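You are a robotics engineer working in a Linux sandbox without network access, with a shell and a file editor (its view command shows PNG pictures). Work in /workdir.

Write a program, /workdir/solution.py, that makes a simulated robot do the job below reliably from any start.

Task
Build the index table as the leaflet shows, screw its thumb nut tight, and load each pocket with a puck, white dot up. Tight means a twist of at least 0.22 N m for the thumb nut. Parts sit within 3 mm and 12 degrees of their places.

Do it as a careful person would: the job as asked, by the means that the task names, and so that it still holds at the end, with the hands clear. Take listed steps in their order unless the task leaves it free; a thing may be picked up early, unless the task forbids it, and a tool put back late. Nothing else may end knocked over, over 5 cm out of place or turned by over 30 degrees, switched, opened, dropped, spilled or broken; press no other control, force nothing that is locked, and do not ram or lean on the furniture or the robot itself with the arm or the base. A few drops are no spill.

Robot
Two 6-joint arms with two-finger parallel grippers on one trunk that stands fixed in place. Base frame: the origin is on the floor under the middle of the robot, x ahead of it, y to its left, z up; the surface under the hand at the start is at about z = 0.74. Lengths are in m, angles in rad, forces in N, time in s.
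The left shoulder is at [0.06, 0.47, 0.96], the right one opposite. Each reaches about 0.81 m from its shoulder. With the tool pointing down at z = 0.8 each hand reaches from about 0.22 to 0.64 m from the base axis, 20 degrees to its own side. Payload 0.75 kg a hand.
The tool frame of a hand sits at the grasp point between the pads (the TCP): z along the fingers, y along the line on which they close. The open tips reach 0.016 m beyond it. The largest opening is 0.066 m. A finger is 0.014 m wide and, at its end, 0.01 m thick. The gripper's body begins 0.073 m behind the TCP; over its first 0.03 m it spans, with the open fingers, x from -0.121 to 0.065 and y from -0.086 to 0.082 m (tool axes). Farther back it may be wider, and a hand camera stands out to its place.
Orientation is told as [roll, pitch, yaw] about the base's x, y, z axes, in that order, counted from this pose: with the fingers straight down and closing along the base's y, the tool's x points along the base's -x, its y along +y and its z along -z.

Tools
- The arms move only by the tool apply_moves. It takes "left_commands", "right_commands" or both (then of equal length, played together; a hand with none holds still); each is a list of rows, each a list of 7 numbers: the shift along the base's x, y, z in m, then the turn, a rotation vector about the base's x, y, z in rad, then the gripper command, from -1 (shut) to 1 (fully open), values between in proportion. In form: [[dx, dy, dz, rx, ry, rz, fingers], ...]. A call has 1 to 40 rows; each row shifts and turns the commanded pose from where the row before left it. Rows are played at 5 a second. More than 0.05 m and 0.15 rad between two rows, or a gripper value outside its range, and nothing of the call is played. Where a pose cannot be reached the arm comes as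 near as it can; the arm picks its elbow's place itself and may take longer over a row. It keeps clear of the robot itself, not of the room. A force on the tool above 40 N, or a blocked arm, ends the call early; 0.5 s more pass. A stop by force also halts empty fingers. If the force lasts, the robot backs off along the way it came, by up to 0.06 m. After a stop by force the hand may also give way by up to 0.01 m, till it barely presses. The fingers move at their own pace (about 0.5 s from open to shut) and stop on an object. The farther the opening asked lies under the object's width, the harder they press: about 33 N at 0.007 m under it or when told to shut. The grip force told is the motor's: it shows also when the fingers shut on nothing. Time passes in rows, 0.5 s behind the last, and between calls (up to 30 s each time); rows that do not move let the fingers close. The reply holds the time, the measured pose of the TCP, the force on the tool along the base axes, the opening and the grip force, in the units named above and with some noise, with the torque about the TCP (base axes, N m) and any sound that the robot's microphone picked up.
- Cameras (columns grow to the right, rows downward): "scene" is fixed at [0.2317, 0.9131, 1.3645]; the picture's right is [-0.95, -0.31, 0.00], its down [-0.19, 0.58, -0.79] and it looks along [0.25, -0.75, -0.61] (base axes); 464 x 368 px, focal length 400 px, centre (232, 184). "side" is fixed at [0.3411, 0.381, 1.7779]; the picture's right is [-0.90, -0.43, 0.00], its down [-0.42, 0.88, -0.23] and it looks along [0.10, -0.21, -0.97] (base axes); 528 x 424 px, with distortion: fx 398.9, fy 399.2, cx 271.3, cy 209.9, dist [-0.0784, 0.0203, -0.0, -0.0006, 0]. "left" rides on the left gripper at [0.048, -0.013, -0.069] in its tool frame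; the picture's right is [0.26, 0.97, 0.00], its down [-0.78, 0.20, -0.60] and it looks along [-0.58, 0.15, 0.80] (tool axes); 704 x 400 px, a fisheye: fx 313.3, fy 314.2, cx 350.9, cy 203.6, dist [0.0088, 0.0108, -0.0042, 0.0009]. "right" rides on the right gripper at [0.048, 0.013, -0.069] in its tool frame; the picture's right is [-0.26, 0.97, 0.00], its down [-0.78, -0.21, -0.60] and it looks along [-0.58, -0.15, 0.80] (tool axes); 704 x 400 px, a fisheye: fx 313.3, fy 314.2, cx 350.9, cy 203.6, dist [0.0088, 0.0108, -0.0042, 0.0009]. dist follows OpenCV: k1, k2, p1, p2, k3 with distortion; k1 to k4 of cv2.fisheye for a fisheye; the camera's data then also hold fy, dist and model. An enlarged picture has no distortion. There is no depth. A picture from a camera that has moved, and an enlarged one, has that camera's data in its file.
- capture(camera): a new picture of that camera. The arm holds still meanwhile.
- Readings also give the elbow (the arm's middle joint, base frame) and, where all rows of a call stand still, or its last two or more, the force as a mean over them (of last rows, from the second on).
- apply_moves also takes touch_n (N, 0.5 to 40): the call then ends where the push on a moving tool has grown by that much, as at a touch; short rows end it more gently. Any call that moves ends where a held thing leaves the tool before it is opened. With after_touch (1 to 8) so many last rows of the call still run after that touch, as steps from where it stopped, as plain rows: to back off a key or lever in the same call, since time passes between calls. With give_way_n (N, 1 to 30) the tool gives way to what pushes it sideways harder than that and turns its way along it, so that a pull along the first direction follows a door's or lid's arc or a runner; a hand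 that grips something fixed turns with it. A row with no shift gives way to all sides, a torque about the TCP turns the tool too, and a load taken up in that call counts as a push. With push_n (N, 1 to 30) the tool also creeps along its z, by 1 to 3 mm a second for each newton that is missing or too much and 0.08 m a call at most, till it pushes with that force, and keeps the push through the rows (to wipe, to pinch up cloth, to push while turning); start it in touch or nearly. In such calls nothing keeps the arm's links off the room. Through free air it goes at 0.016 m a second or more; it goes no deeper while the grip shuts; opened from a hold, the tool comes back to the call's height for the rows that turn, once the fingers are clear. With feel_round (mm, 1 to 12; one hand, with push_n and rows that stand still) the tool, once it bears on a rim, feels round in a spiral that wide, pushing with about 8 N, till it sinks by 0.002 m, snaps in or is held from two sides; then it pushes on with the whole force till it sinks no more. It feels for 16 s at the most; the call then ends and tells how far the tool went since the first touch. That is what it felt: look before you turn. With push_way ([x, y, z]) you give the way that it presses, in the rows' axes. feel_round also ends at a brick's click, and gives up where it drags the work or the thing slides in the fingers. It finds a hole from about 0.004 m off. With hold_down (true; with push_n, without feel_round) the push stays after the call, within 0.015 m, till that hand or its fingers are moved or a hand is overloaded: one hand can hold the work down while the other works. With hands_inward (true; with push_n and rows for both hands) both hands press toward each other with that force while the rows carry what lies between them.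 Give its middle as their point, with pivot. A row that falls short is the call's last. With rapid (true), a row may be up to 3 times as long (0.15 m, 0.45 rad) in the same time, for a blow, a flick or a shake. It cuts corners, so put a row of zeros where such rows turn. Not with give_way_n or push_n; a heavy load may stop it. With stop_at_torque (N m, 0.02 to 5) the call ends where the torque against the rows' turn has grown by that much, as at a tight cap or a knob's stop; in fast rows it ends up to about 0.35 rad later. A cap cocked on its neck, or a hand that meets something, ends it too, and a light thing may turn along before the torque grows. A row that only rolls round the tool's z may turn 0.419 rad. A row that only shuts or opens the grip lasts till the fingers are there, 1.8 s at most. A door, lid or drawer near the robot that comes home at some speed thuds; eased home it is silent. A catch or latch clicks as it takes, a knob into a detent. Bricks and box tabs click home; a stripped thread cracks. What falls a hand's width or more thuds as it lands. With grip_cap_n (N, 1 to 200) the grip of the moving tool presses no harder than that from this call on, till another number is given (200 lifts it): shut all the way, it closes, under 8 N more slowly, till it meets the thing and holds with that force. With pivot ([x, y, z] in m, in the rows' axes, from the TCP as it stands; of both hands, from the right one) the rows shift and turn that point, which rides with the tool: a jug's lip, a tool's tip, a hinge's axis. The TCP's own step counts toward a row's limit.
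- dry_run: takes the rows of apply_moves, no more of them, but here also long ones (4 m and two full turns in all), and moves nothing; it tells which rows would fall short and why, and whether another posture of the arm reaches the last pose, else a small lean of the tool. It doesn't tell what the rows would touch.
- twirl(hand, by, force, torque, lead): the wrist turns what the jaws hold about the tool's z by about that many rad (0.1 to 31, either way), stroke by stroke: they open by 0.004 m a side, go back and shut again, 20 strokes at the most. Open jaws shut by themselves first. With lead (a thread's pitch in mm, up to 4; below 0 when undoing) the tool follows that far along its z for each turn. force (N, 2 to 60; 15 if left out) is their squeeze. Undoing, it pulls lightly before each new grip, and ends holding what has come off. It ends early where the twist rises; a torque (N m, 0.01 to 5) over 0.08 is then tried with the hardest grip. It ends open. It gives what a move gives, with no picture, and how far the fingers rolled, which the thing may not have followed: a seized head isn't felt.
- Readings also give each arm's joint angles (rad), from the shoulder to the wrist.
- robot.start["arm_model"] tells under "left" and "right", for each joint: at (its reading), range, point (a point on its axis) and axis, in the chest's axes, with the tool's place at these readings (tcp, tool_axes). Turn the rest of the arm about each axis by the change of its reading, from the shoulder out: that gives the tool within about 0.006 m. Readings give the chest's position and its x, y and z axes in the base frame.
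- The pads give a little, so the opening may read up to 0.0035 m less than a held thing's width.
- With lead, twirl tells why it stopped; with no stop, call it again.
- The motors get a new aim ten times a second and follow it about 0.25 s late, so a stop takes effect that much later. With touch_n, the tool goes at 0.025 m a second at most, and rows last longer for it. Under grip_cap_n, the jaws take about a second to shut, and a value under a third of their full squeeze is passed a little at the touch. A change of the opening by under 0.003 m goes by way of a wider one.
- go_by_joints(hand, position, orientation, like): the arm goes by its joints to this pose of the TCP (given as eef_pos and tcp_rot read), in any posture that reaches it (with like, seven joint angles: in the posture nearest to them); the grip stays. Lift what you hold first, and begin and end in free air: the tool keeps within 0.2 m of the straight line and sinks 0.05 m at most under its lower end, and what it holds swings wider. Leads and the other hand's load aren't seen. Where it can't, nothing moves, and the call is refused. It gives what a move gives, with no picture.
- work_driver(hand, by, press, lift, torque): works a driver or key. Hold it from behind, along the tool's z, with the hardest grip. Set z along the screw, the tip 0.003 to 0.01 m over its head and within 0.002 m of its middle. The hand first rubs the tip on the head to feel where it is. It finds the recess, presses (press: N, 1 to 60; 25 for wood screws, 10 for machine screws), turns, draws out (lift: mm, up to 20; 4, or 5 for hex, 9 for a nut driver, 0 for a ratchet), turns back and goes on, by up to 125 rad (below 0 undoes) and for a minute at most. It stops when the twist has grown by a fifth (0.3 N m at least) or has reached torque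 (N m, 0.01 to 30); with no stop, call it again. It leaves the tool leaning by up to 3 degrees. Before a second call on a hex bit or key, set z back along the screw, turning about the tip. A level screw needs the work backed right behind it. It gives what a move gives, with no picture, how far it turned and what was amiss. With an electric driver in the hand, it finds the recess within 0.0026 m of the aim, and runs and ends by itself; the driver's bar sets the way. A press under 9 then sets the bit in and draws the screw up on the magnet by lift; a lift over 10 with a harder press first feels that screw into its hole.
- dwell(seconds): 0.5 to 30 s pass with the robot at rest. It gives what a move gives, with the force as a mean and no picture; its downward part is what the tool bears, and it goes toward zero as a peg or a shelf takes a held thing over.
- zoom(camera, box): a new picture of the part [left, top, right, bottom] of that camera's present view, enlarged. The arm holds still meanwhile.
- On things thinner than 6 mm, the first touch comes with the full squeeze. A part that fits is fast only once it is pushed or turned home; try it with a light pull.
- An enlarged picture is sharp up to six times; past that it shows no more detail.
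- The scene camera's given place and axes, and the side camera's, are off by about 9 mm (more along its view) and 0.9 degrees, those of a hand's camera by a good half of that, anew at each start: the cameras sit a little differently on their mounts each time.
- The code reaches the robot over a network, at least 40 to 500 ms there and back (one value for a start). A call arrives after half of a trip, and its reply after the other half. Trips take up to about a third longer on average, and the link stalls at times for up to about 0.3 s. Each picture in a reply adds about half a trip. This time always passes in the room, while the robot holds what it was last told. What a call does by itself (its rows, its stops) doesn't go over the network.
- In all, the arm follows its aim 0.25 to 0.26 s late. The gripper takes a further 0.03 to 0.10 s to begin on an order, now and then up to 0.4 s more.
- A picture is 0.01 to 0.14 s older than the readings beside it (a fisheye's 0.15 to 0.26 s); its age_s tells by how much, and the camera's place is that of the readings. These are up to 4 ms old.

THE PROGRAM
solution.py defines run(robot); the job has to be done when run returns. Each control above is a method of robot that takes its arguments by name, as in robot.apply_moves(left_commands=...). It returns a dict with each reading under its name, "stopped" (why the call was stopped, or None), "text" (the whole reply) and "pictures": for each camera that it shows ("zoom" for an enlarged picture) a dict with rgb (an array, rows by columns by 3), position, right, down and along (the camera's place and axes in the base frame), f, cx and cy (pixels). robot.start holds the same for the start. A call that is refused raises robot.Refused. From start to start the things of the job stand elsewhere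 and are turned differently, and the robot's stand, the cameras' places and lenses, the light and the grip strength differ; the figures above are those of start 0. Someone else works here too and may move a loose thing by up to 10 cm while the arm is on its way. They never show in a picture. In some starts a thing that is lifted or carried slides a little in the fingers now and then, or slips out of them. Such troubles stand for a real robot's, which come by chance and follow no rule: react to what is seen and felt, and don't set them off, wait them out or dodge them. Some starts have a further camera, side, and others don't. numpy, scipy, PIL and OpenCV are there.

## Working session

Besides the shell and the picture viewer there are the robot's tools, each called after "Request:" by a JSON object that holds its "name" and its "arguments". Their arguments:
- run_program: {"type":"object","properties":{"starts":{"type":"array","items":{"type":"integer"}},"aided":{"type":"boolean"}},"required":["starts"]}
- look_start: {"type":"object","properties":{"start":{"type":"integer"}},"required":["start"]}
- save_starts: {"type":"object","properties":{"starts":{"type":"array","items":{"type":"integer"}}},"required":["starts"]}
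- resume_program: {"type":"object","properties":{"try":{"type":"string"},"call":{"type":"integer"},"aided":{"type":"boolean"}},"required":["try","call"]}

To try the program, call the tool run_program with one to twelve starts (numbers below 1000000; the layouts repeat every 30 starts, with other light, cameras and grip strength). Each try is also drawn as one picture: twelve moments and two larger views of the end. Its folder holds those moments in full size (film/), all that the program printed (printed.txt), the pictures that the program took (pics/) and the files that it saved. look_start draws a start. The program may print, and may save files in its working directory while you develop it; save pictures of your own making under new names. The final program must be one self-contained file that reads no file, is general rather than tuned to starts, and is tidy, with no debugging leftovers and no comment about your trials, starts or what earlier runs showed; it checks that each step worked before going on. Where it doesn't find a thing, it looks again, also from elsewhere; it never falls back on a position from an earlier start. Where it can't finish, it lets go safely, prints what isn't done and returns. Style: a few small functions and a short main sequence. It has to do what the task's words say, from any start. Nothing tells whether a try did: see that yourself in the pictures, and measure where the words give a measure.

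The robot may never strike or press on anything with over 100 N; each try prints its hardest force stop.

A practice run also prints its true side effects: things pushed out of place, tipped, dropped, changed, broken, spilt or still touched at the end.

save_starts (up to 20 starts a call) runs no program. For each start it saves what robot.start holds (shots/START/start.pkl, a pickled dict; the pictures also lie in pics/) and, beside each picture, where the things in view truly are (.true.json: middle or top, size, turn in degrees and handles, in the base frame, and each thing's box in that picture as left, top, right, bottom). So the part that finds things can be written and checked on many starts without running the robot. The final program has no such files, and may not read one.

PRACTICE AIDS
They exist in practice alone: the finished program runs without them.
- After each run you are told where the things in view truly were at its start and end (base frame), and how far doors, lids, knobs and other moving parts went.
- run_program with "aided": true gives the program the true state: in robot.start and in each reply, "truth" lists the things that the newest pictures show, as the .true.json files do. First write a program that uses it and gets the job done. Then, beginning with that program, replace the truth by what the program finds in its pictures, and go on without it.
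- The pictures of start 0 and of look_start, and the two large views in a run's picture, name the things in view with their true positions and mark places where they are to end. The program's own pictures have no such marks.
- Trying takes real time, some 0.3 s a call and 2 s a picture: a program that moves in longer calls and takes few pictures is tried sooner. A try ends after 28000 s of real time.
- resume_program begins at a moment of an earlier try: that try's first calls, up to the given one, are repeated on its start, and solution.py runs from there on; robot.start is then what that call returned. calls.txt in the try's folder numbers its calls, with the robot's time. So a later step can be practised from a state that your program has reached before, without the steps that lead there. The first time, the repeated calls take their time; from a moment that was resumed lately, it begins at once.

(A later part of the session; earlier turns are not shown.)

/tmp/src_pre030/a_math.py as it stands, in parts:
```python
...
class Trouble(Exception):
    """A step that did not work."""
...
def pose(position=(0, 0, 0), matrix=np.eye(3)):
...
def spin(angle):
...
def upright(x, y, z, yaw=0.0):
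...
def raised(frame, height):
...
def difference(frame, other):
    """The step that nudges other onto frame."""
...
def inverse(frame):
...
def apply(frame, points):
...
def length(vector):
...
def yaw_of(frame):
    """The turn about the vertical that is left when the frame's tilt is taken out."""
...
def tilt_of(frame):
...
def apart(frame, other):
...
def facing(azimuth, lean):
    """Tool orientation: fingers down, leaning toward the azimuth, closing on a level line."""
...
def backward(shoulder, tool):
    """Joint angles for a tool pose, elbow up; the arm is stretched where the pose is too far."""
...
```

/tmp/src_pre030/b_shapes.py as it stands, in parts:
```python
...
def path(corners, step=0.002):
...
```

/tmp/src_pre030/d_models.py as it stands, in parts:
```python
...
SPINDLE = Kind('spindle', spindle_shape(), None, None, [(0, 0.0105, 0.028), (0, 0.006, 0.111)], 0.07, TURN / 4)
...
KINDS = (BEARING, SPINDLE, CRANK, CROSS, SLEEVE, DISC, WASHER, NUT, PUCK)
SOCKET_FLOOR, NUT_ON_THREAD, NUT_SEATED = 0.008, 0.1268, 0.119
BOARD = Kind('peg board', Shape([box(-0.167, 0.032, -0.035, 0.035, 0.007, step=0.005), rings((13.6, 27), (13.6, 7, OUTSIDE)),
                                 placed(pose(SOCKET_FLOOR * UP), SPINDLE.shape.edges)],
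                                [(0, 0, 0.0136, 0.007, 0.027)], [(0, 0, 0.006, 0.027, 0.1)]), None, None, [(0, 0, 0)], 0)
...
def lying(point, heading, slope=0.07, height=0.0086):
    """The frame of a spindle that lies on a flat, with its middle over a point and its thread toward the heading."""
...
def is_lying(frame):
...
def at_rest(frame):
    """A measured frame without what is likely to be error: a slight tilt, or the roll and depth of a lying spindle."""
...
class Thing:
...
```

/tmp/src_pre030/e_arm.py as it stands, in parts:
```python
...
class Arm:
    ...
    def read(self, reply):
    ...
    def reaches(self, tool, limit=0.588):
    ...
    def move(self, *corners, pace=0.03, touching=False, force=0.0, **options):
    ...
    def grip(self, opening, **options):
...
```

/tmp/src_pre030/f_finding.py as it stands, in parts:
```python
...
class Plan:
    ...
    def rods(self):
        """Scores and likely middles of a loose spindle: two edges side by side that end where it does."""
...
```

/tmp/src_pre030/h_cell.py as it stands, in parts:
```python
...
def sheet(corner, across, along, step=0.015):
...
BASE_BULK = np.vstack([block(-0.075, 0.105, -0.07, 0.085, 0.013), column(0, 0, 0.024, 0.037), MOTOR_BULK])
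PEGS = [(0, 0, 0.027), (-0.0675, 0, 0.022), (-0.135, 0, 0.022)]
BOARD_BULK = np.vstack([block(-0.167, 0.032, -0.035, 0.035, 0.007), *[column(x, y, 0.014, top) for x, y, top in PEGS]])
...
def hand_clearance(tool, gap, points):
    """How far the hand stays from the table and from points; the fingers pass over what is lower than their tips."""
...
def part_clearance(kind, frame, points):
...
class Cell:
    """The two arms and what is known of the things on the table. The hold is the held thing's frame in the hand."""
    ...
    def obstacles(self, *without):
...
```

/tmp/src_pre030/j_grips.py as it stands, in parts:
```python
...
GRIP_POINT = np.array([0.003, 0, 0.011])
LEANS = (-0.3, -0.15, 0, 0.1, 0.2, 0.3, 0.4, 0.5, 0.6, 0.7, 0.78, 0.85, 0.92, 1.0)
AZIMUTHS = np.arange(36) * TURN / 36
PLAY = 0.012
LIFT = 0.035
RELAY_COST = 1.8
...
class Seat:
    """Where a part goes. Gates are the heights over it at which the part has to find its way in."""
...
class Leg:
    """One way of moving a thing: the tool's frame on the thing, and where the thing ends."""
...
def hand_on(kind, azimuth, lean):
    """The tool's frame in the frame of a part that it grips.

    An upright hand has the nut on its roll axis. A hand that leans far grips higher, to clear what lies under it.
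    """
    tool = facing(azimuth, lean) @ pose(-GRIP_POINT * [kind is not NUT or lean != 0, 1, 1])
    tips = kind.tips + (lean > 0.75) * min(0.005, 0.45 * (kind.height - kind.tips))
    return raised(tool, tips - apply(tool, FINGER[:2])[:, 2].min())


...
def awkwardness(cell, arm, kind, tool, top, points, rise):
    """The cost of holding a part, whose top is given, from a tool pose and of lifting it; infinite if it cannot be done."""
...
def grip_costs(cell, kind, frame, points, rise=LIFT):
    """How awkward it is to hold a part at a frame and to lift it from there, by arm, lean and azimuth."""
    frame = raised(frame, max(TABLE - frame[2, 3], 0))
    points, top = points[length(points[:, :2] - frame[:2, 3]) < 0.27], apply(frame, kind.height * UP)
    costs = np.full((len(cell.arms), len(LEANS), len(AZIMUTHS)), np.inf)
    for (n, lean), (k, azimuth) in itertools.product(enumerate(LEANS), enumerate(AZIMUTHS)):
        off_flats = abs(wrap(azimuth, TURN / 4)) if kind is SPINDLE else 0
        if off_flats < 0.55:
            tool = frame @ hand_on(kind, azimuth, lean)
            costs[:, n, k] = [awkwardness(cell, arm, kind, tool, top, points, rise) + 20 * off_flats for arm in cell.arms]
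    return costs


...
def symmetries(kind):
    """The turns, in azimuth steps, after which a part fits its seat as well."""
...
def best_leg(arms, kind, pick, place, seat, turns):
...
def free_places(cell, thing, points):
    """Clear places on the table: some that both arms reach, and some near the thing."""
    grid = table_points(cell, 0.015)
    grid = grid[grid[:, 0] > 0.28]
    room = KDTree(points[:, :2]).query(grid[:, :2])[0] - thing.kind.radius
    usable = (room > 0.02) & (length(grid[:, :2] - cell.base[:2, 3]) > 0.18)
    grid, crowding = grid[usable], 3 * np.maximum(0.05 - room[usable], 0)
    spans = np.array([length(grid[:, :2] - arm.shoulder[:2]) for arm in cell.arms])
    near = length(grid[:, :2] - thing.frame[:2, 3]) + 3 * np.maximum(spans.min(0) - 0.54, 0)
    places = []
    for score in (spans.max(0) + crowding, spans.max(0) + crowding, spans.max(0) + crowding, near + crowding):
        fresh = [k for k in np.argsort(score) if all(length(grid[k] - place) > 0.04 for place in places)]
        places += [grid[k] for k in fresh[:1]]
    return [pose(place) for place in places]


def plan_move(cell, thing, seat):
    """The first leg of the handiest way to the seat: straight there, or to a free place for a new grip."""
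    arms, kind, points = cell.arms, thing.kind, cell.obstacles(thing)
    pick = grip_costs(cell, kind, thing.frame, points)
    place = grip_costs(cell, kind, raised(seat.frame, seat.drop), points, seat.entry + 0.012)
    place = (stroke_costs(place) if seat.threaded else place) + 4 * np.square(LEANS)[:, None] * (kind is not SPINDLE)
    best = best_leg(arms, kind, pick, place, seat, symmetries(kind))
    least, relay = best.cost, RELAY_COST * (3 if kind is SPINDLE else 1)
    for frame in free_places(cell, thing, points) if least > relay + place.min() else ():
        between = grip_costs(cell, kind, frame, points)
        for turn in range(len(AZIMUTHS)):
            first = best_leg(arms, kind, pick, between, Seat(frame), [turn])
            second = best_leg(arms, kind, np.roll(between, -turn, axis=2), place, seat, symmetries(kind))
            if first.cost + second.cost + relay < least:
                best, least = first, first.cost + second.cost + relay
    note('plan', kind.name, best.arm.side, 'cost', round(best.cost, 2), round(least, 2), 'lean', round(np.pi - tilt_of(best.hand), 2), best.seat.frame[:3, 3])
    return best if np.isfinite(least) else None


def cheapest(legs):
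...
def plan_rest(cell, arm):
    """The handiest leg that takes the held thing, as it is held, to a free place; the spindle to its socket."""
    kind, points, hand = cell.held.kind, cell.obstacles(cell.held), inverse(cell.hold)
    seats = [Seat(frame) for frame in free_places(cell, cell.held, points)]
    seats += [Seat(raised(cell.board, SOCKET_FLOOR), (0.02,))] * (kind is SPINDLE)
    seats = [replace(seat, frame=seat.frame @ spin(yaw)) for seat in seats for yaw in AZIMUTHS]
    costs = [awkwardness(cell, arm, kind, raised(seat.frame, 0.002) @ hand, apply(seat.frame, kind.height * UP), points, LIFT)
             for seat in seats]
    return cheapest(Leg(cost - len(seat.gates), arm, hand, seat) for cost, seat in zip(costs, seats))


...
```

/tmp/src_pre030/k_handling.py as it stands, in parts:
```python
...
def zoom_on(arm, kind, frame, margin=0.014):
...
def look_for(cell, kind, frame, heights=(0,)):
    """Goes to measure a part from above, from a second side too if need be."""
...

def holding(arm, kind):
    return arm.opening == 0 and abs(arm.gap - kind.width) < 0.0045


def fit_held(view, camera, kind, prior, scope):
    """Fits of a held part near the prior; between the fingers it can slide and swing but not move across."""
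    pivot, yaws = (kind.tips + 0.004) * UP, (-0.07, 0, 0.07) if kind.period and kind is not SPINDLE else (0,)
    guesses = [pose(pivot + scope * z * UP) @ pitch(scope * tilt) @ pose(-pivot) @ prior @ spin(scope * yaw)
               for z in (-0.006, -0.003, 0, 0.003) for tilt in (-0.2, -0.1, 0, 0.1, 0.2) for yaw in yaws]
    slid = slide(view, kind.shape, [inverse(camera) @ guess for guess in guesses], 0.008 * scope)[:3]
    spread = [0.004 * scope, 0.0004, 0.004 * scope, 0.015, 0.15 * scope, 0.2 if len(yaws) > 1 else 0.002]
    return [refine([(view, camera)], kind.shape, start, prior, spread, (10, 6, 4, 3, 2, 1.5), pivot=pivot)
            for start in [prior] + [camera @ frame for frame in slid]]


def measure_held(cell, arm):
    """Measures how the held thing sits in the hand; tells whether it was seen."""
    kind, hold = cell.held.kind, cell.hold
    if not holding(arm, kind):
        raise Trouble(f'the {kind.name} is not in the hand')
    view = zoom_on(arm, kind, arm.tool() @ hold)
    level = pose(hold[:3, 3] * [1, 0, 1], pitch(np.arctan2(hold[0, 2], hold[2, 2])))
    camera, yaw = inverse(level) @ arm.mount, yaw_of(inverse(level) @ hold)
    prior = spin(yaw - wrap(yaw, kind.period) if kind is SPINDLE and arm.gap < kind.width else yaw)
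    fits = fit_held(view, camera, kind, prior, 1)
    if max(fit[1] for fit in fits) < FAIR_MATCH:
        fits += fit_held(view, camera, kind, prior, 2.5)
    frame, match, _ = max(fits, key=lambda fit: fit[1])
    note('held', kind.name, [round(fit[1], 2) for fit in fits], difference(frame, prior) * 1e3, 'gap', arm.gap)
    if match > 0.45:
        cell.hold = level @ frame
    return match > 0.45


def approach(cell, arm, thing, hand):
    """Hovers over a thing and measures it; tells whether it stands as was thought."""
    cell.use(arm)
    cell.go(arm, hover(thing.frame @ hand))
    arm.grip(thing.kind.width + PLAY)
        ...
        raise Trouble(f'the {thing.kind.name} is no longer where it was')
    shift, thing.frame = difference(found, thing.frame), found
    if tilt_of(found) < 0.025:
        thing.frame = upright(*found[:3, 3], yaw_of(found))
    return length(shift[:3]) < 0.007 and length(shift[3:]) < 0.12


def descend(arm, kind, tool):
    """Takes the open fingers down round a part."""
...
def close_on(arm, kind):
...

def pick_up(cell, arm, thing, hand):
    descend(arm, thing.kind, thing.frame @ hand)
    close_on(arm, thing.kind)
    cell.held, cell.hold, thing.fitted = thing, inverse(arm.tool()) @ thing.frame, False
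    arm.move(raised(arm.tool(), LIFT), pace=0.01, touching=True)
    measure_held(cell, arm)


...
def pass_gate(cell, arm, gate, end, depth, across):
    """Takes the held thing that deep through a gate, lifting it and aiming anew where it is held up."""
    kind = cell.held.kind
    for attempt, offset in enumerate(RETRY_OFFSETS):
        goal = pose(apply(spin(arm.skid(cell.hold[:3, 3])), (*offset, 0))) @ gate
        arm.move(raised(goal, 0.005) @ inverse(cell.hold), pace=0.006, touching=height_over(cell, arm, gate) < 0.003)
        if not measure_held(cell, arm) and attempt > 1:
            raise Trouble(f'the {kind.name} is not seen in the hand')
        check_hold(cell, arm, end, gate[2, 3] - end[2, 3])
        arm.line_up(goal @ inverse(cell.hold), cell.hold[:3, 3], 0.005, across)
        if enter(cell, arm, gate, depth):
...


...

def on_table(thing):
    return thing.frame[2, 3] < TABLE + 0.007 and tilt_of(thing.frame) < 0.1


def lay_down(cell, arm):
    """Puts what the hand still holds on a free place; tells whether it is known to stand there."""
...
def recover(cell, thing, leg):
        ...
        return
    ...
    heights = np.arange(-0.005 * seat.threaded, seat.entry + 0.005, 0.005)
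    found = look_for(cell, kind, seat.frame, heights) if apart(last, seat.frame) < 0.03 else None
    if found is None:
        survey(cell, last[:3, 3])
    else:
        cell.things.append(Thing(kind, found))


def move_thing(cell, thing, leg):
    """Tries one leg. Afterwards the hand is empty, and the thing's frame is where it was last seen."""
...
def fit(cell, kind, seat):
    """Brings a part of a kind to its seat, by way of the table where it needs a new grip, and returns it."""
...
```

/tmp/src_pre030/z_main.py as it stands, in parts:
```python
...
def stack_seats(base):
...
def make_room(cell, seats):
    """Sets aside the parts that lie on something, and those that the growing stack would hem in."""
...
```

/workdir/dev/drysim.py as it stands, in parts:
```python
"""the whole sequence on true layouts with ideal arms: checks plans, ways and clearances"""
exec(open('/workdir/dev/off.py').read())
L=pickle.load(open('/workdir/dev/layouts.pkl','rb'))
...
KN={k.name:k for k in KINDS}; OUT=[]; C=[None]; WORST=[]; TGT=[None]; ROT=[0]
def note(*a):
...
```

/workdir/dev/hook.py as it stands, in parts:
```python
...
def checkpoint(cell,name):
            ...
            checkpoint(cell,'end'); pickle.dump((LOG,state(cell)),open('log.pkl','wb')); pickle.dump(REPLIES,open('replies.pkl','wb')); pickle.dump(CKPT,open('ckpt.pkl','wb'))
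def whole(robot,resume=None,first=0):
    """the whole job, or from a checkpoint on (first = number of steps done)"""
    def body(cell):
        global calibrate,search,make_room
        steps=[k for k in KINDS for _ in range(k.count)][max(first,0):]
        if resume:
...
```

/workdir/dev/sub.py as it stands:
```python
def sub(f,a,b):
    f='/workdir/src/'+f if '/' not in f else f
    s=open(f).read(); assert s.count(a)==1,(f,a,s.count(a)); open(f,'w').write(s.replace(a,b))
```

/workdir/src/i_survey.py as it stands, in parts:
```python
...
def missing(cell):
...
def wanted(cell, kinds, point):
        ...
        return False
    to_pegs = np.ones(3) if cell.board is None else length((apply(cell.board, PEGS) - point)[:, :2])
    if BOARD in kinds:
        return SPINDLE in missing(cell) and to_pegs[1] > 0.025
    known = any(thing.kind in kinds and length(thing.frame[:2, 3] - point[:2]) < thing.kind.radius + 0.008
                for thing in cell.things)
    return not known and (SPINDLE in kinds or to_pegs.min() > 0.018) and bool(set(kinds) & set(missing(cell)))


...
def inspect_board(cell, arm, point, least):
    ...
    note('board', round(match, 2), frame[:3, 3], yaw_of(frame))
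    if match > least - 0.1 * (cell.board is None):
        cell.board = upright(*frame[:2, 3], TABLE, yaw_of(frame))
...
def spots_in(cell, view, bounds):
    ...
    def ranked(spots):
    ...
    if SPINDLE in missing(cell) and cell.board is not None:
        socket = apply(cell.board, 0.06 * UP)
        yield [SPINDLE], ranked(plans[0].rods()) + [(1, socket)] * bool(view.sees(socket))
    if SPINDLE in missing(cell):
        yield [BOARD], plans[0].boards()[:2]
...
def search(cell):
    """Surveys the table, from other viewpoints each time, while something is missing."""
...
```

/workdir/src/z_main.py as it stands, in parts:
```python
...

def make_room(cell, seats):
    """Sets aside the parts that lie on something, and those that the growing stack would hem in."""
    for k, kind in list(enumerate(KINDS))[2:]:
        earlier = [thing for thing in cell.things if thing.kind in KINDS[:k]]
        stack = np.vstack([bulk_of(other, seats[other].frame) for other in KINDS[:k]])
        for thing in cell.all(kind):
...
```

```bash
cd /workdir; cat > /tmp/e2.py <<'EOF'
import sys; sys.path.insert(0,'/workdir/dev')
from sub import sub
sub('i_survey.py','''    to_pegs = np.ones(3) if cell.board is None else length((apply(cell.board, PEGS) - point)[:, :2])
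    if BOARD in kinds:
        return SPINDLE in missing(cell) and to_pegs[1] > 0.025
    known = any(thing.kind in kinds and length(thing.frame[:2, 3] - point[:2]) < thing.kind.radius + 0.008
                for thing in cell.things)
    return not known and (SPINDLE in kinds or to_pegs.min() > 0.018) and bool(set(kinds) & set(missing(cell)))
''','''    if BOARD in kinds or SPINDLE in kinds:
        return SPINDLE in missing(cell)
    if cell.board is not None and length((apply(cell.board, PEGS) - point)[:, :2]).min() < 0.018:
        return False
    known = any(thing.kind in kinds and length(thing.frame[:2, 3] - point[:2]) < thing.kind.radius + 0.008
                for thing in cell.things)
    return not known and bool(set(kinds) & set(missing(cell)))
''')
sub('i_survey.py',"if match > least - 0.1 * (cell.board is None):","if match > (least - 0.1 if cell.board is None else 0.62):")
sub('i_survey.py','''        socket = apply(cell.board, 0.06 * UP)
        yield [SPINDLE], ranked(plans[0].rods()) + [(1, socket)] * bool(view.sees(socket))
''','''        yield [SPINDLE], ranked(plans[0].rods())
''')
# ---- grips
sub('j_grips.py','''LEANS = (-0.3, -0.15, 0, 0.1, 0.2, 0.3, 0.4, 0.5, 0.6, 0.7, 0.78, 0.85, 0.92, 1.0)
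''','''FAR_LEANS = (-1.1, -0.9, -0.7, 1.15, 1.57)    # for the spindle alone, which may have to be taken up lying
LEANS = (-0.3, -0.15, 0, 0.1, 0.2, 0.3, 0.4, 0.5, 0.6, 0.7, 0.78, 0.85, 0.92, 1.0, *FAR_LEANS)
''')
sub('j_grips.py','''        if off_flats < 0.55:
            tool = frame @ hand_on(kind, azimuth, lean)
            costs[:, n, k] = [awkwardness(cell, arm, kind, tool, top, points, rise) + 20 * off_flats for arm in cell.arms]
''','''        if off_flats < (0.1 if is_lying(frame) else 0.55) and (kind is SPINDLE or lean not in FAR_LEANS):
            tool, extra = frame @ hand_on(kind, azimuth, lean), 20 * off_flats + 0.75 * (lean in FAR_LEANS)
            costs[:, n, k] = [awkwardness(cell, arm, kind, tool, top, points, rise) + extra for arm in cell.arms]
''')
sub('j_grips.py',"query(grid[:, :2])[0] - thing.kind.radius","query(grid[:, :2])[0] - max(thing.kind.radius, thing.kind.height / 2)")
sub('j_grips.py','''def plan_move(cell, thing, seat):
    """The first leg of the handiest way to the seat: straight there, or to a free place for a new grip."""''','''def rests(cell, thing, points):
    """Where a thing can be left, as (seat, cost, the turns that it may have there)."""
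    places, any_turn = free_places(cell, thing, points), range(len(AZIMUTHS))
    if thing.kind is not SPINDLE:
        return [(Seat(frame), RELAY_COST, any_turn) for frame in places]
    return [(Seat(raised(cell.board, SOCKET_FLOOR), (0.02,)), RELAY_COST, any_turn),
            *[(Seat(frame), 3 * RELAY_COST, any_turn) for frame in places],
            *[(Seat(lying(frame[:3, 3], yaw)), 2 * RELAY_COST, [0]) for frame in places for yaw in AZIMUTHS[::3]]]


def plan_move(cell, thing, seat):
    """The first leg of the handiest way to the seat: straight there, or to a rest for a new grip."""''')
sub('j_grips.py','''    least, relay = best.cost, RELAY_COST * (3 if kind is SPINDLE else 1)
    for frame in free_places(cell, thing, points) if least > relay + place.min() else ():
        between = grip_costs(cell, kind, frame, points)
        for turn in range(len(AZIMUTHS)):
            first = best_leg(arms, kind, pick, between, Seat(frame), [turn])
            second = best_leg(arms, kind, np.roll(between, -turn, axis=2), place, seat, symmetries(kind))
            if first.cost + second.cost + relay < least:
                best, least = first, first.cost + second.cost + relay
''','''    least = best.cost
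    for rest, cost, turns in rests(cell, thing, points):
        if least > cost + place.min():
            between = grip_costs(cell, kind, rest.frame, points)
            for turn in turns:
                first = best_leg(arms, kind, pick, between, rest, [turn])
                second = best_leg(arms, kind, np.roll(between, -turn, axis=2), place, seat, symmetries(kind))
                if first.cost + second.cost + cost < least:
                    best, least = first, first.cost + second.cost + cost
''')
sub('j_grips.py','''    """The handiest leg that takes the held thing, as it is held, to a free place; the spindle to its socket."""
    kind, points, hand = cell.held.kind, cell.obstacles(cell.held), inverse(cell.hold)
    seats = [Seat(frame) for frame in free_places(cell, cell.held, points)]
    seats += [Seat(raised(cell.board, SOCKET_FLOOR), (0.02,))] * (kind is SPINDLE)
    seats = [replace(seat, frame=seat.frame @ spin(yaw)) for seat in seats for yaw in AZIMUTHS]
    costs = [awkwardness(cell, arm, kind, raised(seat.frame, 0.002) @ hand, apply(seat.frame, kind.height * UP), points, LIFT)
             for seat in seats]
    return cheapest(Leg(cost - len(seat.gates), arm, hand, seat) for cost, seat in zip(costs, seats))
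''','''    """The handiest leg that takes the held thing, as it is held, to a rest."""
    kind, points, hand, legs = cell.held.kind, cell.obstacles(cell.held), inverse(cell.hold), []
    for rest, cost, turns in rests(cell, cell.held, points):
        for turn in symmetries(kind) if is_lying(rest.frame) else turns:
            frame = rest.frame @ spin(AZIMUTHS[turn])
            effort = awkwardness(cell, arm, kind, raised(frame, 0.002) @ hand, apply(frame, kind.height * UP), points, LIFT)
            legs.append(Leg(cost + effort, arm, hand, replace(rest, frame=frame)))
    return cheapest(legs)
''')
# ---- handling
sub('k_handling.py','''def holding(arm, kind):
    return arm.opening == 0 and abs(arm.gap - kind.width) < 0.0045


def fit_held(view, camera, kind, prior, scope):
    """Fits of a held part near the prior; between the fingers it can slide and swing but not move across."""
    pivot, yaws = (kind.tips + 0.004) * UP, (-0.07, 0, 0.07) if kind.period and kind is not SPINDLE else (0,)
''','''def holding(arm, kind):
    """Whether the fingers are shut on a part; the spindle may have slid down to its thread."""
    return arm.opening == 0 and (0.005 if kind is SPINDLE else kind.width - 0.0045) < arm.gap < kind.width + 0.0045


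def grip_height(hold):
    """How far over its underside a held part is gripped."""
    return apply(inverse(hold), GRIP_POINT)[2]


def fit_held(view, camera, kind, prior, pivot, scope):
    """Fits of a held part near the prior; between the fingers it can slide and swing but not move across."""
    yaws = (-0.07, 0, 0.07) if kind.period and kind is not SPINDLE else (0,)
''')
sub('k_handling.py','''    kind, hold = cell.held.kind, cell.hold
    if not holding(arm, kind):
        raise Trouble(f'the {kind.name} is not in the hand')
    view = zoom_on(arm, kind, arm.tool() @ hold)
''','''    kind = cell.held.kind
    if not holding(arm, kind):
        raise Trouble(f'the {kind.name} is not in the hand')
    if arm.gap < 0.009 and grip_height(cell.hold) < THREAD_START:
        cell.hold = cell.hold @ pose((grip_height(cell.hold) - THREAD_START - 0.006) * UP)
    hold, pivot = cell.hold, grip_height(cell.hold) * UP
    view = zoom_on(arm, kind, arm.tool() @ hold)
''')
sub('k_handling.py',"fits = fit_held(view, camera, kind, prior, 1)","fits = fit_held(view, camera, kind, prior, pivot, 1)")
sub('k_handling.py',"fits += fit_held(view, camera, kind, prior, 2.5)","fits += fit_held(view, camera, kind, prior, pivot, 2.5)")
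sub('d_models.py',"SOCKET_FLOOR, NUT_ON_THREAD, NUT_SEATED = 0.008, 0.1268, 0.119","SOCKET_FLOOR, THREAD_START, NUT_ON_THREAD, NUT_SEATED = 0.008, 0.094, 0.1268, 0.119")
sub('k_handling.py','''    shift, thing.frame = difference(found, thing.frame), found
    if tilt_of(found) < 0.025:
        thing.frame = upright(*found[:3, 3], yaw_of(found))
    return''','''    shift, thing.frame = difference(at_rest(found), thing.frame), at_rest(found)
    return''')
sub('k_handling.py','''def pick_up(cell, arm, thing, hand):
    descend(arm, thing.kind, thing.frame @ hand)
    close_on(arm, thing.kind)
    cell.held, cell.hold, thing.fitted = thing, inverse(arm.tool()) @ thing.frame, False
    arm.move(raised(arm.tool(), LIFT), pace=0.01, touching=True)
    measure_held(cell, arm)
''','''def draw_out(cell, arm, thing):
    """Slides a gripped part along the table where its rim may lie under the motor's leads."""
    leads, reach, points = cell.base @ pose(LEADS), thing.kind.radius + 0.02, cell.obstacles(thing)
    if not on_table(thing) or apart(thing.frame, leads) > reach:
        return
    steps = sheet((-0.06, 0, 0.002), (0.12, 0, 0), (0, 0.05, 0), 0.005) @ cell.base[:3, :3].T
    for step in sorted(steps, key=length):
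        frame, tool = pose(step) @ thing.frame, pose(step) @ arm.tool()
        if (apart(frame, leads) > reach and arm.reaches(raised(tool, LIFT), 0.598)
                and min(hand_clearance(tool, arm.gap, points) + 0.002, part_clearance(thing.kind, frame, points)) > -0.001):
            note('draw out', step)
            arm.move(tool, pace=0.004, touching=True)
            thing.frame = raised(frame, -step[2])
            return


def pick_up(cell, arm, thing, hand):
    descend(arm, thing.kind, thing.frame @ hand)
    close_on(arm, thing.kind)
    cell.held, cell.hold, thing.fitted = thing, inverse(arm.tool()) @ thing.frame, False
    draw_out(cell, arm, thing)
    start = arm.tool()
    arm.move(raised(start, LIFT), pace=0.01, touching=True)
    if arm.tool()[2, 3] - start[2, 3] < 0.45 * LIFT:
        arm.move(start, pace=0.01, touching=True)
        cell.held = None
        raise Trouble(f'the {thing.kind.name} is caught')
    measure_held(cell, arm)
''')
sub('k_handling.py','''def on_table(thing):
    return thing.frame[2, 3] < TABLE + 0.007 and tilt_of(thing.frame) < 0.1


''','')
sub('k_handling.py','''def draw_out(cell, arm, thing):''','''def on_table(thing):
    return thing.frame[2, 3] < TABLE + 0.007 and tilt_of(thing.frame) < 0.1


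def draw_out(cell, arm, thing):''')
sub('h_cell.py','''PEGS = [''','''LEADS = (0.056, 0.09, 0)
PEGS = [''')
sub('k_handling.py','''    found = look_for(cell, kind, seat.frame, heights) if apart(last, seat.frame) < 0.03 else None
    if found is None:
''','''    found = look_for(cell, kind, seat.frame, heights) if apart(last, seat.frame) < 0.03 else None
    if found is None and apart(last, thing.frame) < 0.03:
        found = look_for(cell, kind, thing.frame, (-0.004, 0, 0.004))
    if found is None:
''')
sub('k_handling.py','''        cell.things.append(Thing(kind, found))


def move_thing''','''        cell.things.append(Thing(kind, at_rest(found)))


def move_thing''')
sub('z_main.py','''    make_room(cell, seats)
    checkpoint(cell, 'room')''','''    make_room(cell, seats)
    if missing(cell):
        search(cell)
        make_room(cell, seats)
    checkpoint(cell, 'room')''')
EOF
python3 /tmp/e2.py; grep -n "found" src/k_handling.py src/l_nut.py
```

```text
src/k_handling.py:18:    found, match = fit_part(view, kind, guesses, 0.015, [0.01, 0.01, 0.004, 0.04, 0.04, 0.2])
src/k_handling.py:19:    note('measure', kind.name, round(match, 2), difference(found, frame) * 1e3)
src/k_handling.py:20:    return found if match > FAIR_MATCH - 0.07 else None
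src/k_handling.py:27:        found = measure(arm, kind, frame, heights) if arm else None
src/k_handling.py:28:        if found is not None:
src/k_handling.py:29:            return found
src/k_handling.py:81:    found = measure(arm, thing.kind, thing.frame, (-0.004, 0, 0.004))
src/k_handling.py:82:    if found is None:
src/k_handling.py:84:    shift, thing.frame = difference(at_rest(found), thing.frame), at_rest(found)
src/k_handling.py:236:    found = measure(arm, thing.kind, goal, (0, 0.004, 0.008))
src/k_handling.py:237:    if found is None:
src/k_handling.py:239:    thing.frame = found
src/k_handling.py:276:    found = look_for(cell, kind, seat.frame, heights) if apart(last, seat.frame) < 0.03 else None
src/k_handling.py:277:    if found is None and apart(last, thing.frame) < 0.03:
src/k_handling.py:278:        found = look_for(cell, kind, thing.frame, (-0.004, 0, 0.004))
src/k_handling.py:279:    if found is None:
src/k_handling.py:282:        cell.things.append(Thing(kind, at_rest(found)))
src/k_handling.py:310:    found = look_for(cell, thing.kind, thing.frame, (-0.004, 0, 0.004))
src/k_handling.py:311:    if found is None:
src/k_handling.py:314:        thing.frame = found
src/k_handling.py:330:        raise Trouble(f'no {kind.name} was found')
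src/l_nut.py:87:            found = look_for(cell, NUT, nut.frame, (-0.004, 0, 0.004))
src/l_nut.py:88:            if found is not None and abs(found[2, 3] - TABLE - NUT_SEATED) < 0.003:
```

```bash
cd /workdir; cat > /tmp/e3.py <<'EOF'
import sys; sys.path.insert(0,'/workdir/dev')
from sub import sub
sub('k_handling.py',"return found if match > FAIR_MATCH - 0.07 else None","return at_rest(found) if match > FAIR_MATCH - 0.07 else None")
sub('k_handling.py',"shift, thing.frame = difference(at_rest(found), thing.frame), at_rest(found)","shift, thing.frame = difference(found, thing.frame), found")
sub('k_handling.py',"cell.things.append(Thing(kind, at_rest(found)))","cell.things.append(Thing(kind, found))")
sub('j_grips.py',"2 * RELAY_COST, [0]) for frame","2 * RELAY_COST, symmetries(SPINDLE))\n              for frame")
sub('j_grips.py',"for turn in symmetries(kind) if is_lying(rest.frame) else turns:","for turn in turns:")
EOF
python3 /tmp/e3.py
cat > /tmp/t6.py <<'EOF'
"""random lying spindles: is there a way into the bearing?"""
src=open('/workdir/dev/drysim.py').read().split("for n in map(int")[0]
exec(src)
rng=np.random.default_rng(int(sys.argv[1]))
def note(*a):
    if a[0]=='plan': OUT.append('%s:%s lean %.2f cost %.1f/%.1f z%.3f'%(a[1].split()[-1],a[2][0],a[7],a[4],a[5],a[8][2]-TABLE))
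for trial in range(int(sys.argv[2])):
    n=int(rng.choice(list(L))); l=L[n]; cell=C[0]=Cell(R); cell.base=upright(*l['base'],TABLE,-np.pi/2); t=time.time(); OUT.clear(); WORST.clear()
    for th in l['things']:
        c=th['centre']; yaw=np.radians(th['yaw'])
        if th['name']=='peg board': cell.board=upright(c[0],c[1],TABLE,yaw)@pose((.0675,0,0))
        elif th['name'] in KN:
            k=KN[th['name']]; f=upright(c[0],c[1],c[2]-k.height/2,yaw)
            if k is CRANK: f=f@pose((-.0085,0,0))
            cell.things.append(Thing(k,f))
    seats=stack_seats(cell.base); sp=cell.all(SPINDLE)[0]; b=cell.all(BEARING)[0]; b.frame=seats[BEARING].frame; b.fitted=True
    while True:
        p=cell.board[:3,3]+rng.random()*(cell.base[:3,3]-cell.board[:3,3])*.7+rng.normal(size=3)*.04
        f=lying(p,rng.random()*TURN)
        if part_clearance(SPINDLE,f,cell.obstacles(sp))>0.001: break
    sp.frame=f
    try: fit(cell,SPINDLE,seats[SPINDLE])
    except Trouble as e: OUT.append('FAIL '+str(e))
    print(n,p[:2].round(2),round(np.arctan2(f[1,2],f[0,2]),1),' | '.join(OUT[:6]),'%ds'%(time.time()-t),flush=True)
    seen=set()
    for w in sorted(WORST,key=lambda w:w[0]):
        key=str(w[2:])
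        if key not in seen: seen.add(key); print('    ',w)
EOF
(timeout 560 python3 /tmp/t6.py 1 14 > /tmp/o1.txt 2>&1 &) ; timeout 560 python3 dev/drysim.py 14 5 11 8 19; cat /tmp/o1.txt
```

```text
14 aside:work puck bearing:l0.0(0.1) spindle:r0.9(3.6) spindle:l0.3(1.2) crank:r0.5(2.0) crank:l0.2(1.1) cross:l0.4(2.1) sleeve:l0.0(0.6) disc:l0.0(0.1) washer:r0.4(1.5) washer:l0.0(0.0) nut:l0.0(0.3) stroke:l0.0(0.3) puck:l0.0(0.1) puck:l0.0(0.0) puck:l0.0(0.1) puck:l0.0(0.1) strokes 7 79s
5 aside:geneva cross aside:clamp washer bearing:r0.2(0.9) bearing:l0.1(0.6) spindle:r0.6(2.4) crank:r0.5(3.8) cross:r0.0(0.0) cross:l0.4(1.9) sleeve:r0.3(1.1) sleeve:l0.2(0.8) disc:l0.2(0.9) washer:l0.2(0.9) nut:l0.3(2.9) stroke:l0.4(2.0) puck:l0.4(4.8) puck:r0.4(2.0) puck:l0.0(0.1) puck:l0.0(0.2) strokes 17 73s
11 bearing:l0.0(0.1) spindle:l0.8(3.4) crank:l0.4(1.4) crank:l0.0(0.5) cross:l0.0(0.7) sleeve:l0.3(1.6) disc:l0.0(0.0) washer:r0.3(1.1) washer:l0.0(0.0) nut:l0.2(1.3) stroke:l0.0(0.3) puck:l0.1(0.9) puck:l0.0(0.2) puck:l0.0(0.8) puck:l0.1(0.5) strokes 7 56s
8 bearing:l0.2(1.0) spindle:r1.1(6.3) crank:r0.0(0.1) crank:l0.0(0.4) cross:l0.0(0.7) sleeve:r0.0(0.0) sleeve:l0.0(0.0) disc:l0.0(0.0) washer:r0.5(1.9) washer:l0.0(0.0) nut:r0.5(1.8) nut:l0.0(0.3) stroke:l0.0(0.3) puck:l0.0(0.1) puck:l0.1(0.8) puck:l0.0(0.2) puck:l0.0(0.0) strokes 7 71s
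19 bearing:l0.3(2.9) spindle:r0.8(3.2) crank:r0.0(0.1) crank:l0.3(1.8) cross:l0.1(1.2) sleeve:l0.0(0.1) disc:l0.0(0.2) washer:r0.3(1.1) washer:l0.0(0.2) nut:r0.0(0.0) nut:l0.0(0.5) stroke:l0.0(0.5) puck:l0.4(2.1) puck:l0.2(1.0) puck:l0.1(1.6) puck:l0.1(1.1) strokes 7 47s
9 [0.64 0.12] -1.7 spindle:l lean 0.30 cost inf/inf z0.017 | spindle:l lean 0.30 cost inf/inf z0.017 | spindle:l lean 0.30 cost inf/inf z0.017 | spindle:l lean 0.30 cost inf/inf z0.017 | spindle:l lean 0.30 cost inf/inf z0.017 | spindle:l lean 0.30 cost inf/inf z0.017 73s
10 [0.44 0.04] 0.2 spindle:l lean 0.30 cost inf/inf z0.017 | aside:geneva cross | spindle:l lean 0.30 cost inf/inf z0.017 | spindle:l lean 0.30 cost inf/inf z0.017 | spindle:l lean 0.30 cost inf/inf z0.017 | spindle:l lean 0.30 cost inf/inf z0.017 66s
14 [0.56 0.02] 1.0 spindle:l lean 0.30 cost inf/inf z0.017 | aside:clamp washer | spindle:l lean 0.30 cost inf/inf z0.017 | aside:geneva cross | spindle:l lean 0.30 cost inf/inf z0.017 | spindle:l lean 0.30 cost inf/inf z0.017 62s
10 [ 0.49 -0.01] 2.6 spindle:l lean 0.30 cost inf/inf z0.017 | aside:clamp washer | spindle:l lean 0.30 cost inf/inf z0.017 | spindle:l lean 0.30 cost inf/inf z0.017 | spindle:l lean 0.30 cost inf/inf z0.017 | spindle:l lean 0.30 cost inf/inf z0.017 60s
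9 [0.68 0.07] 1.8 spindle:l lean 0.30 cost inf/inf z0.017 | spindle:l lean 0.30 cost inf/inf z0.017 | spindle:l lean 0.30 cost inf/inf z0.017 | spindle:l lean 0.30 cost inf/inf z0.017 | spindle:l lean 0.30 cost inf/inf z0.017 | spindle:l lean 0.30 cost inf/inf z0.017 40s
13 [ 0.49 -0.01] -2.0 spindle:r lean 1.10 cost 4.7/4.7 z0.017 2s
```

```bash
cd /workdir; cat > /tmp/t7.py <<'EOF'
src=open('/workdir/dev/drysim.py').read().split("for n in map(int")[0]
exec(src)
np.set_printoptions(precision=2,suppress=True,linewidth=200)
def mk(n):
    l=L[n]; cell=C[0]=Cell(R); cell.base=upright(*l['base'],TABLE,-np.pi/2)
    for th in l['things']:
        c=th['centre']; yaw=np.radians(th['yaw'])
        if th['name']=='peg board': cell.board=upright(c[0],c[1],TABLE,yaw)@pose((.0675,0,0))
        elif th['name'] in KN:
            k=KN[th['name']]; f=upright(c[0],c[1],c[2]-k.height/2,yaw)
            if k is CRANK: f=f@pose((-.0085,0,0))
            cell.things.append(Thing(k,f))
    return cell
cell=mk(10); sp=cell.all(SPINDLE)[0]; sp.frame=lying((.44,.04),.2); pts=cell.obstacles(sp)
c=grip_costs(cell,SPINDLE,sp.frame,pts)
print([(a,LEANS[n],k,round(c[a,n,k],1)) for a,n,k in zip(*np.where(np.isfinite(c)))])
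for lean in (1.0,1.15,1.57):
    tool=sp.frame@hand_on(SPINDLE,0,lean)
    print(lean,tool[:3,3],tool[:3,2],[a.reaches(tool) for a in cell.arms],hand_clearance(tool,.024,pts),apply(tool,FINGER[:2])[:,2]-TABLE,[backward(a.shoulder,tool) for a in cell.arms])
print([f[:2,3] for f in free_places(cell,sp,pts)])
EOF
python3 /tmp/t7.py; cat /tmp/o1.txt | cut -c1-150
```

```text
[]
1.0 [0.47 0.05 0.75] [-0.59 -0.12 -0.8 ] [False, False] -0.005037218255680053 [0.   0.01] [array([-0.64,  1.44,  0.2 , -0.5 ,  1.92, -0.92]), array([0.79, 1.44, 0.2 , 0.38, 2.03, 0.67])]
1.15 [0.47 0.05 0.76] [-0.46 -0.09 -0.88] [False, False] -0.002926497916922021 [0.   0.01] [array([-0.68,  1.42,  0.2 , -0.38,  1.84, -0.92]), array([0.81, 1.41, 0.2 , 0.29, 1.93, 0.66])]
1.57 [0.47 0.05 0.76] [-0.07 -0.01 -1.  ] [False, False] -0.0028189213322073435 [0. 0.] [array([-0.79,  1.2 ,  0.55, -0.06,  1.42, -0.98]), array([0.89, 1.38, 0.2 , 0.04, 1.62, 0.69])]
[array([ 0.28, -0.21]), array([ 0.33, -0.21]), array([ 0.28, -0.26]), array([ 0.33, -0.26])]
9 [0.64 0.12] -1.7 spindle:l lean 0.30 cost inf/inf z0.017 | spindle:l lean 0.30 cost inf/inf z0.017 | spindle:l lean 0.30 cost inf/inf z0.017 | spind
10 [0.44 0.04] 0.2 spindle:l lean 0.30 cost inf/inf z0.017 | aside:geneva cross | spindle:l lean 0.30 cost inf/inf z0.017 | spindle:l lean 0.30 cost i
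14 [0.56 0.02] 1.0 spindle:l lean 0.30 cost inf/inf z0.017 | aside:clamp washer | spindle:l lean 0.30 cost inf/inf z0.017 | aside:geneva cross | spind
10 [ 0.49 -0.01] 2.6 spindle:l lean 0.30 cost inf/inf z0.017 | aside:clamp washer | spindle:l lean 0.30 cost inf/inf z0.017 | spindle:l lean 0.30 cost
9 [0.68 0.07] 1.8 spindle:l lean 0.30 cost inf/inf z0.017 | spindle:l lean 0.30 cost inf/inf z0.017 | spindle:l lean 0.30 cost inf/inf z0.017 | spindl
13 [ 0.49 -0.01] -2.0 spindle:r lean 1.10 cost 4.7/4.7 z0.017 2s
```

```bash
cd /workdir; pkill -f t6.py; cat > /tmp/e4.py <<'EOF'
import sys; sys.path.insert(0,'/workdir/dev')
from sub import sub
sub('j_grips.py',"query(grid[:, :2])[0] - max(thing.kind.radius, thing.kind.height / 2)","query(grid[:, :2])[0] - thing.kind.radius")
sub('j_grips.py',"FAR_LEANS = (-1.1, -0.9, -0.7, 1.15, 1.57)    # for the spindle alone, which may have to be taken up lying",
 "# Leans for the spindle alone, which may have to be taken up lying.\nFAR_LEANS = (-2.5, -2.25, -2, -1.75, -1.5, -1.25, -1.05, -0.85, -0.7, 1.15, 1.4, 1.7, 2)")
sub('j_grips.py','''    tool = facing(azimuth, lean) @ pose(-GRIP_POINT * [kind is not NUT or lean != 0, 1, 1])
''','''    tool = facing(azimuth, lean) @ pose(-GRIP_POINT * [kind is not NUT or lean != 0, 1, 1.25 if lean in FAR_LEANS else 1])
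''')
sub('j_grips.py','''        if off_flats < (0.1 if is_lying(frame) else 0.55) and (kind is SPINDLE or lean not in FAR_LEANS):
''','''        if off_flats < 0.55 and (kind is SPINDLE or lean not in FAR_LEANS):
''')
sub('j_grips.py','''    return [(Seat(raised(cell.board, SOCKET_FLOOR), (0.02,)), RELAY_COST, any_turn),
            *[(Seat(frame), 3 * RELAY_COST, any_turn) for frame in places],
            *[(Seat(lying(frame[:3, 3], yaw)), 2 * RELAY_COST, symmetries(SPINDLE))
              for frame in places for yaw in AZIMUTHS[::3]]]
''','''    beds = [lying(frame[:3, 3], yaw) for frame in places for yaw in AZIMUTHS[::3]] * int(is_lying(thing.frame))
    return [(Seat(raised(cell.board, SOCKET_FLOOR), (0.02,)), RELAY_COST, any_turn),
            *[(Seat(frame), 3 * RELAY_COST, any_turn) for frame in places],
            *[(Seat(frame), 2 * RELAY_COST, symmetries(SPINDLE)) for frame in beds if part_clearance(SPINDLE, frame, points) > 0.008]]
''')
sub('j_grips.py',"        if least > cost + place.min():","        if least > pick.min() + cost + place.min():")
EOF
python3 /tmp/e4.py; sed -i 's/^    try: fit(cell,SPINDLE,seats\[SPINDLE\])/    if not np.isfinite(grip_costs(cell,SPINDLE,f,cell.obstacles(sp)).min()): print(n,p[:2].round(2),round(np.arctan2(f[1,2],f[0,2]),1),"NO PICK",flush=True); continue\n&/' /tmp/t6.py
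(timeout 500 python3 /tmp/t6.py 1 20 > /tmp/o1.txt 2>&1 &) ; timeout 500 python3 /tmp/t6.py 2 20 | cut -c1-260; cat /tmp/o1.txt | cut -c1-260
```

```text
16 [ 0.55 -0.06] 0.1 spindle:r lean 2.00 cost 11.6/19.1 z0.012 | spindle:l lean 1.00 cost 4.0/4.0 z0.017 7s
5 [ 0.47 -0.06] 2.9 spindle:r lean 0.92 cost 14.1/14.1 z0.017 12s
     (-0.0007, np.False_, ['descend', 'pick_up'], ['spindle:r lean 0.92 cost 14.1/14.1 z0.017'])
2 [ 0.4  -0.15] 1.1 spindle:r lean 1.40 cost 5.2/8.1 z0.008 | spindle:r lean 0.30 cost 1.1/1.1 z0.017 11s
13 [ 0.48 -0.06] 1.0 spindle:r lean 1.75 cost 2.7/9.6 z0.012 | spindle:r lean 1.00 cost 3.3/3.3 z0.017 13s
19 [ 0.49 -0.04] -2.5 spindle:r lean 1.05 cost 4.8/4.8 z0.017 1s
5 [ 0.48 -0.1 ] 1.5 spindle:r lean 1.75 cost 3.0/10.6 z0.012 | spindle:l lean 1.00 cost 4.0/4.0 z0.017 13s
15 [ 0.52 -0.09] -1.0 spindle:r lean 1.70 cost 9.4/16.1 z0.012 | spindle:r lean 1.00 cost 3.1/3.1 z0.017 15s
1 [ 0.49 -0.11] 1.6 spindle:r lean 1.70 cost 5.7/9.8 z0.008 | spindle:r lean 0.60 cost 2.3/2.3 z0.017 10s
17 [ 0.46 -0.14] 0.2 spindle:r lean 1.70 cost 6.2/9.1 z0.008 | spindle:r lean 0.30 cost 1.1/1.1 z0.017 10s
3 [ 0.59 -0.03] 2.7 spindle:l lean 0.85 cost 12.8/12.8 z0.017 1s
6 [0.43 0.09] -2.2 spindle:l lean 1.00 cost 3.5/3.5 z0.017 1s
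14 [0.55 0.04] 2.0 spindle:l lean 1.40 cost 5.3/5.3 z0.017 1s
12 [0.55 0.07] -3.1 spindle:l lean 1.15 cost 13.1/13.1 z0.017 11s
5 [ 0.41 -0.13] -1.8 spindle:r lean 1.15 cost 5.1/5.1 z0.017 9s
2 [ 0.45 -0.15] 1.0 spindle:r lean 1.40 cost 14.1/14.1 z0.017 8s
15 [ 0.6  -0.01] -3.0 spindle:r lean 1.05 cost 12.4/12.4 z0.017 11s
6 [0.58 0.07] -2.1 spindle:l lean 1.75 cost 17.1/25.3 z0.012 | spindle:l lean 1.15 cost 4.6/4.6 z0.017 11s
6 [0.5 0.2] 0.1 spindle:l lean 1.40 cost 13.4/13.4 z0.017 2s
16 [ 0.64 -0.08] 0.9 NO PICK
0 [0.56 0.03] -1.7 spindle:r lean 1.05 cost 11.9/17.4 z0.000 | spindle:l lean 0.00 cost 0.2/0.2 z0.017 13s
9 [0.64 0.12] -1.7 spindle:l lean 1.70 cost 28.9/28.9 z0.017 10s
10 [0.44 0.04] 0.2 spindle:l lean 1.70 cost 17.0/17.0 z0.017 8s
     (0.0008, np.False_, ['descend', 'pick_up'], ['spindle:l lean 1.70 cost 17.0/17.0 z0.017'])
14 [0.56 0.02] 1.0 spindle:l lean 1.70 cost 28.4/28.4 z0.017 13s
10 [ 0.49 -0.01] 2.6 spindle:l lean 1.40 cost 5.1/5.1 z0.017 2s
9 [0.68 0.07] 1.8 NO PICK
13 [ 0.49 -0.01] -2.0 spindle:r lean 1.05 cost 4.7/4.7 z0.017 1s
7 [ 0.48 -0.04] 0.9 spindle:r lean 2.00 cost 3.7/10.6 z0.012 | spindle:r lean 1.00 cost 3.3/3.3 z0.017 11s
10 [0.48 0.04] 0.1 spindle:l lean 2.00 cost 12.6/20.9 z0.012 | spindle:r lean 1.15 cost 4.7/4.7 z0.017 15s
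15 [ 0.51 -0.06] 2.8 spindle:r lean 1.00 cost 3.2/3.2 z0.017 1s
6 [0.37 0.08] -2.8 spindle:l lean 1.05 cost 4.5/4.5 z0.017 2s
2 [ 0.44 -0.14] 0.4 spindle:r lean 1.40 cost 6.3/9.2 z0.008 | spindle:r lean 0.30 cost 1.1/1.1 z0.017 11s
7 [ 0.5  -0.28] -0.8 spindle:r lean 1.00 cost 3.2/3.2 z0.017 1s
13 [ 0.49 -0.05] 1.4 spindle:r lean 2.00 cost 3.6/10.5 z0.012 | spindle:r lean 1.00 cost 3.3/3.3 z0.017 12s
0 [0.67 0.03] -1.7 NO PICK
14 [ 0.5  -0.01] -0.7 spindle:l lean 2.25 cost 12.0/20.3 z0.012 | spindle:l lean 1.40 cost 4.8/4.8 z0.017 23s
16 [ 0.59 -0.06] 0.6 spindle:r lean 2.25 cost 29.9/37.4 z0.012 | spindle:l lean 1.00 cost 4.0/4.0 z0.017 7s
     (0.0005, np.False_, ['descend', 'pick_up'], ['spindle:r lean 2.25 cost 29.9/37.4 z0.012'])
     (0.03, [0.55, 0.92, 1.06, 0.57, 0.63, -3.0], ['go', 'approach'], ['spindle:r lean 2.25 cost 29.9/37.4 z0.012'])
     (0.03, [1.02, 0.55, 1.74, 0.93, 0.36, 2.99], ['go', 'park'], ['spindle:l lean 1.00 cost 4.0/4.0 z0.017'])
11 [ 0.56 -0.12] -3.1 spindle:r lean 1.50 cost 3.4/11.4 z0.012 | spindle:l lean 1.40 cost 4.5/4.5 z0.017 12s
10 [ 0.53 -0.21] -1.6 spindle:r lean 1.00 cost 3.4/3.4 z0.017 1s
10 [ 0.38 -0.19] -0.5 spindle:r lean 1.00 cost 5.1/5.1 z0.017 7s
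19 [ 0.41 -0.04] 2.3 spindle:l lean 1.05 cost 4.8/4.8 z0.017 9s
```

```bash
cd /workdir; grep checkpoint runs/027_start19/notes.txt; sed -n '/checkpoint ball bearing/,+14p' runs/027_start19/notes.txt | cut -c1-200
python3 - <<'EOF'
import sys; sys.path.insert(0,'/workdir/dev')
from sub import sub
sub('/workdir/dev/hook.py',"def whole(robot,resume=None,first=0):","def whole(robot,resume=None,first=0,last=None):")
sub('/workdir/dev/hook.py',"[max(first,0):]","[max(first,0):last]")
EOF
cat > solution.py <<'EOF'
exec(open('/workdir/dev/hook.py').read())
def run(robot): whole(robot,('027_start14',190),1,2)
EOF
```

```text
[73] == checkpoint surveyed real 407 s cpu 62 s sim 169 s
[73] == checkpoint room real 462 s cpu 75 s sim 169 s
[97] == checkpoint ball bearing real 559 s cpu 85 s sim 235 s
[813] == checkpoint end real 3847 s cpu 1071 s sim 2394 s
[97] == checkpoint ball bearing real 559 s cpu 85 s sim 235 s
[97] plan spindle right cost 3.26 3.26 lean 0.85 [0.5061 0.1187 0.7570]
[101] measure spindle 0.78 [-0.1 -2.5 -1.0 -8.9 -0.3 -15.9]
[104] pick spindle [-0.2 0.3 0.1 -1.9 5.9 -0.9]
[107] held spindle [0.80 0.80 0.80 0.80] [-0.4 -0.3 0.1 -1.0 8.6 -0.0] gap 0.0114
[108] !! stopped in row 9 (right hand): the held thing left the tool; the commanded pose is now the measured one None []
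the right arm was stopped: stopped in row 9 (right hand): the held thing left the tool; the commanded pose is now the measured one
[114] board 0.43 [0.4711 -0.1948 0.7397] -2.01141379832349
[117] board 0.35 [0.4669 -0.1892 0.7400] -2.7993094368074805
[119] board 0.42 [0.4731 -0.1961 0.7399] -2.003349457914957
[121] board 0.31 [0.4714 -0.1962 0.7400] -2.7501740328285593
[124] board 0.44 [0.4713 -0.1946 0.7397] -2.011800066725846
[127] board 0.2 [0.2011 -0.0572 0.7400] -2.2211269651987715
[130] board 0.33 [0.2373 0.1103 0.7401] 1.3919434741103909
[133] board 0.19 [0.6283 -0.5462 0.7399] -1.6283161753139446
```

Request:
{"name": "resume_program", "arguments": {"try": "027_start14", "call": 190}}

```text
start 14: the program ran to its end; ended at 677 s after 123 calls; force stops 0; side effects: none; picture: runs/030_start14/film.png
truly, at the start (base frame, m): ball bearing middle [0.408, 0.183, 0.745], turned -149.0 degrees; spindle middle [0.631, -0.06, 0.803], turned -93.0 degrees; geneva cross middle [0.466, -0.042, 0.751], turned -90.0 degrees; drive crank middle [0.658, -0.155, 0.753], turned -74.0 degrees; spacer sleeve middle [0.503, 0.091, 0.748], turned -15.0 degrees; index disc middle [0.547, 0.477, 0.754], turned -62.0 degrees; clamp washer middle [0.581, -0.081, 0.748], turned -35.0 degrees; work puck middle [0.362, 0.471, 0.749], turned 178.0 degrees; work puck middle [0.352, 0.406, 0.749], turned -8.0 degrees; work puck middle [0.627, 0.22, 0.749], turned -73.0 degrees; work puck middle [0.325, 0.194, 0.749], turned -89.0 degrees; thumb nut middle [0.328, 0.128, 0.75], turned 61.0 degrees; peg board middle [0.635, 0.008, 0.754], turned -93.0 degrees
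truly, at the end (base frame, m): ball bearing middle [0.505, 0.215, 0.775], turned 149.0 degrees; spindle middle [0.505, 0.215, 0.812], turned 45.0 degrees; geneva cross middle [0.466, -0.042, 0.751], turned -90.0 degrees; drive crank middle [0.658, -0.159, 0.753], turned -73.0 degrees; spacer sleeve middle [0.398, 0.066, 0.748], turned -155.0 degrees; index disc middle [0.547, 0.477, 0.754], turned -62.0 degrees; clamp washer middle [0.322, 0.001, 0.744], turned 12.0 degrees; work puck middle [0.362, 0.471, 0.749], turned 178.0 degrees; work puck middle [0.352, 0.406, 0.749], turned -8.0 degrees; work puck middle [0.662, 0.18, 0.749], turned -70.0 degrees; work puck middle [0.325, 0.194, 0.749], turned -89.0 degrees; thumb nut middle [0.328, 0.128, 0.75], turned 61.0 degrees
```

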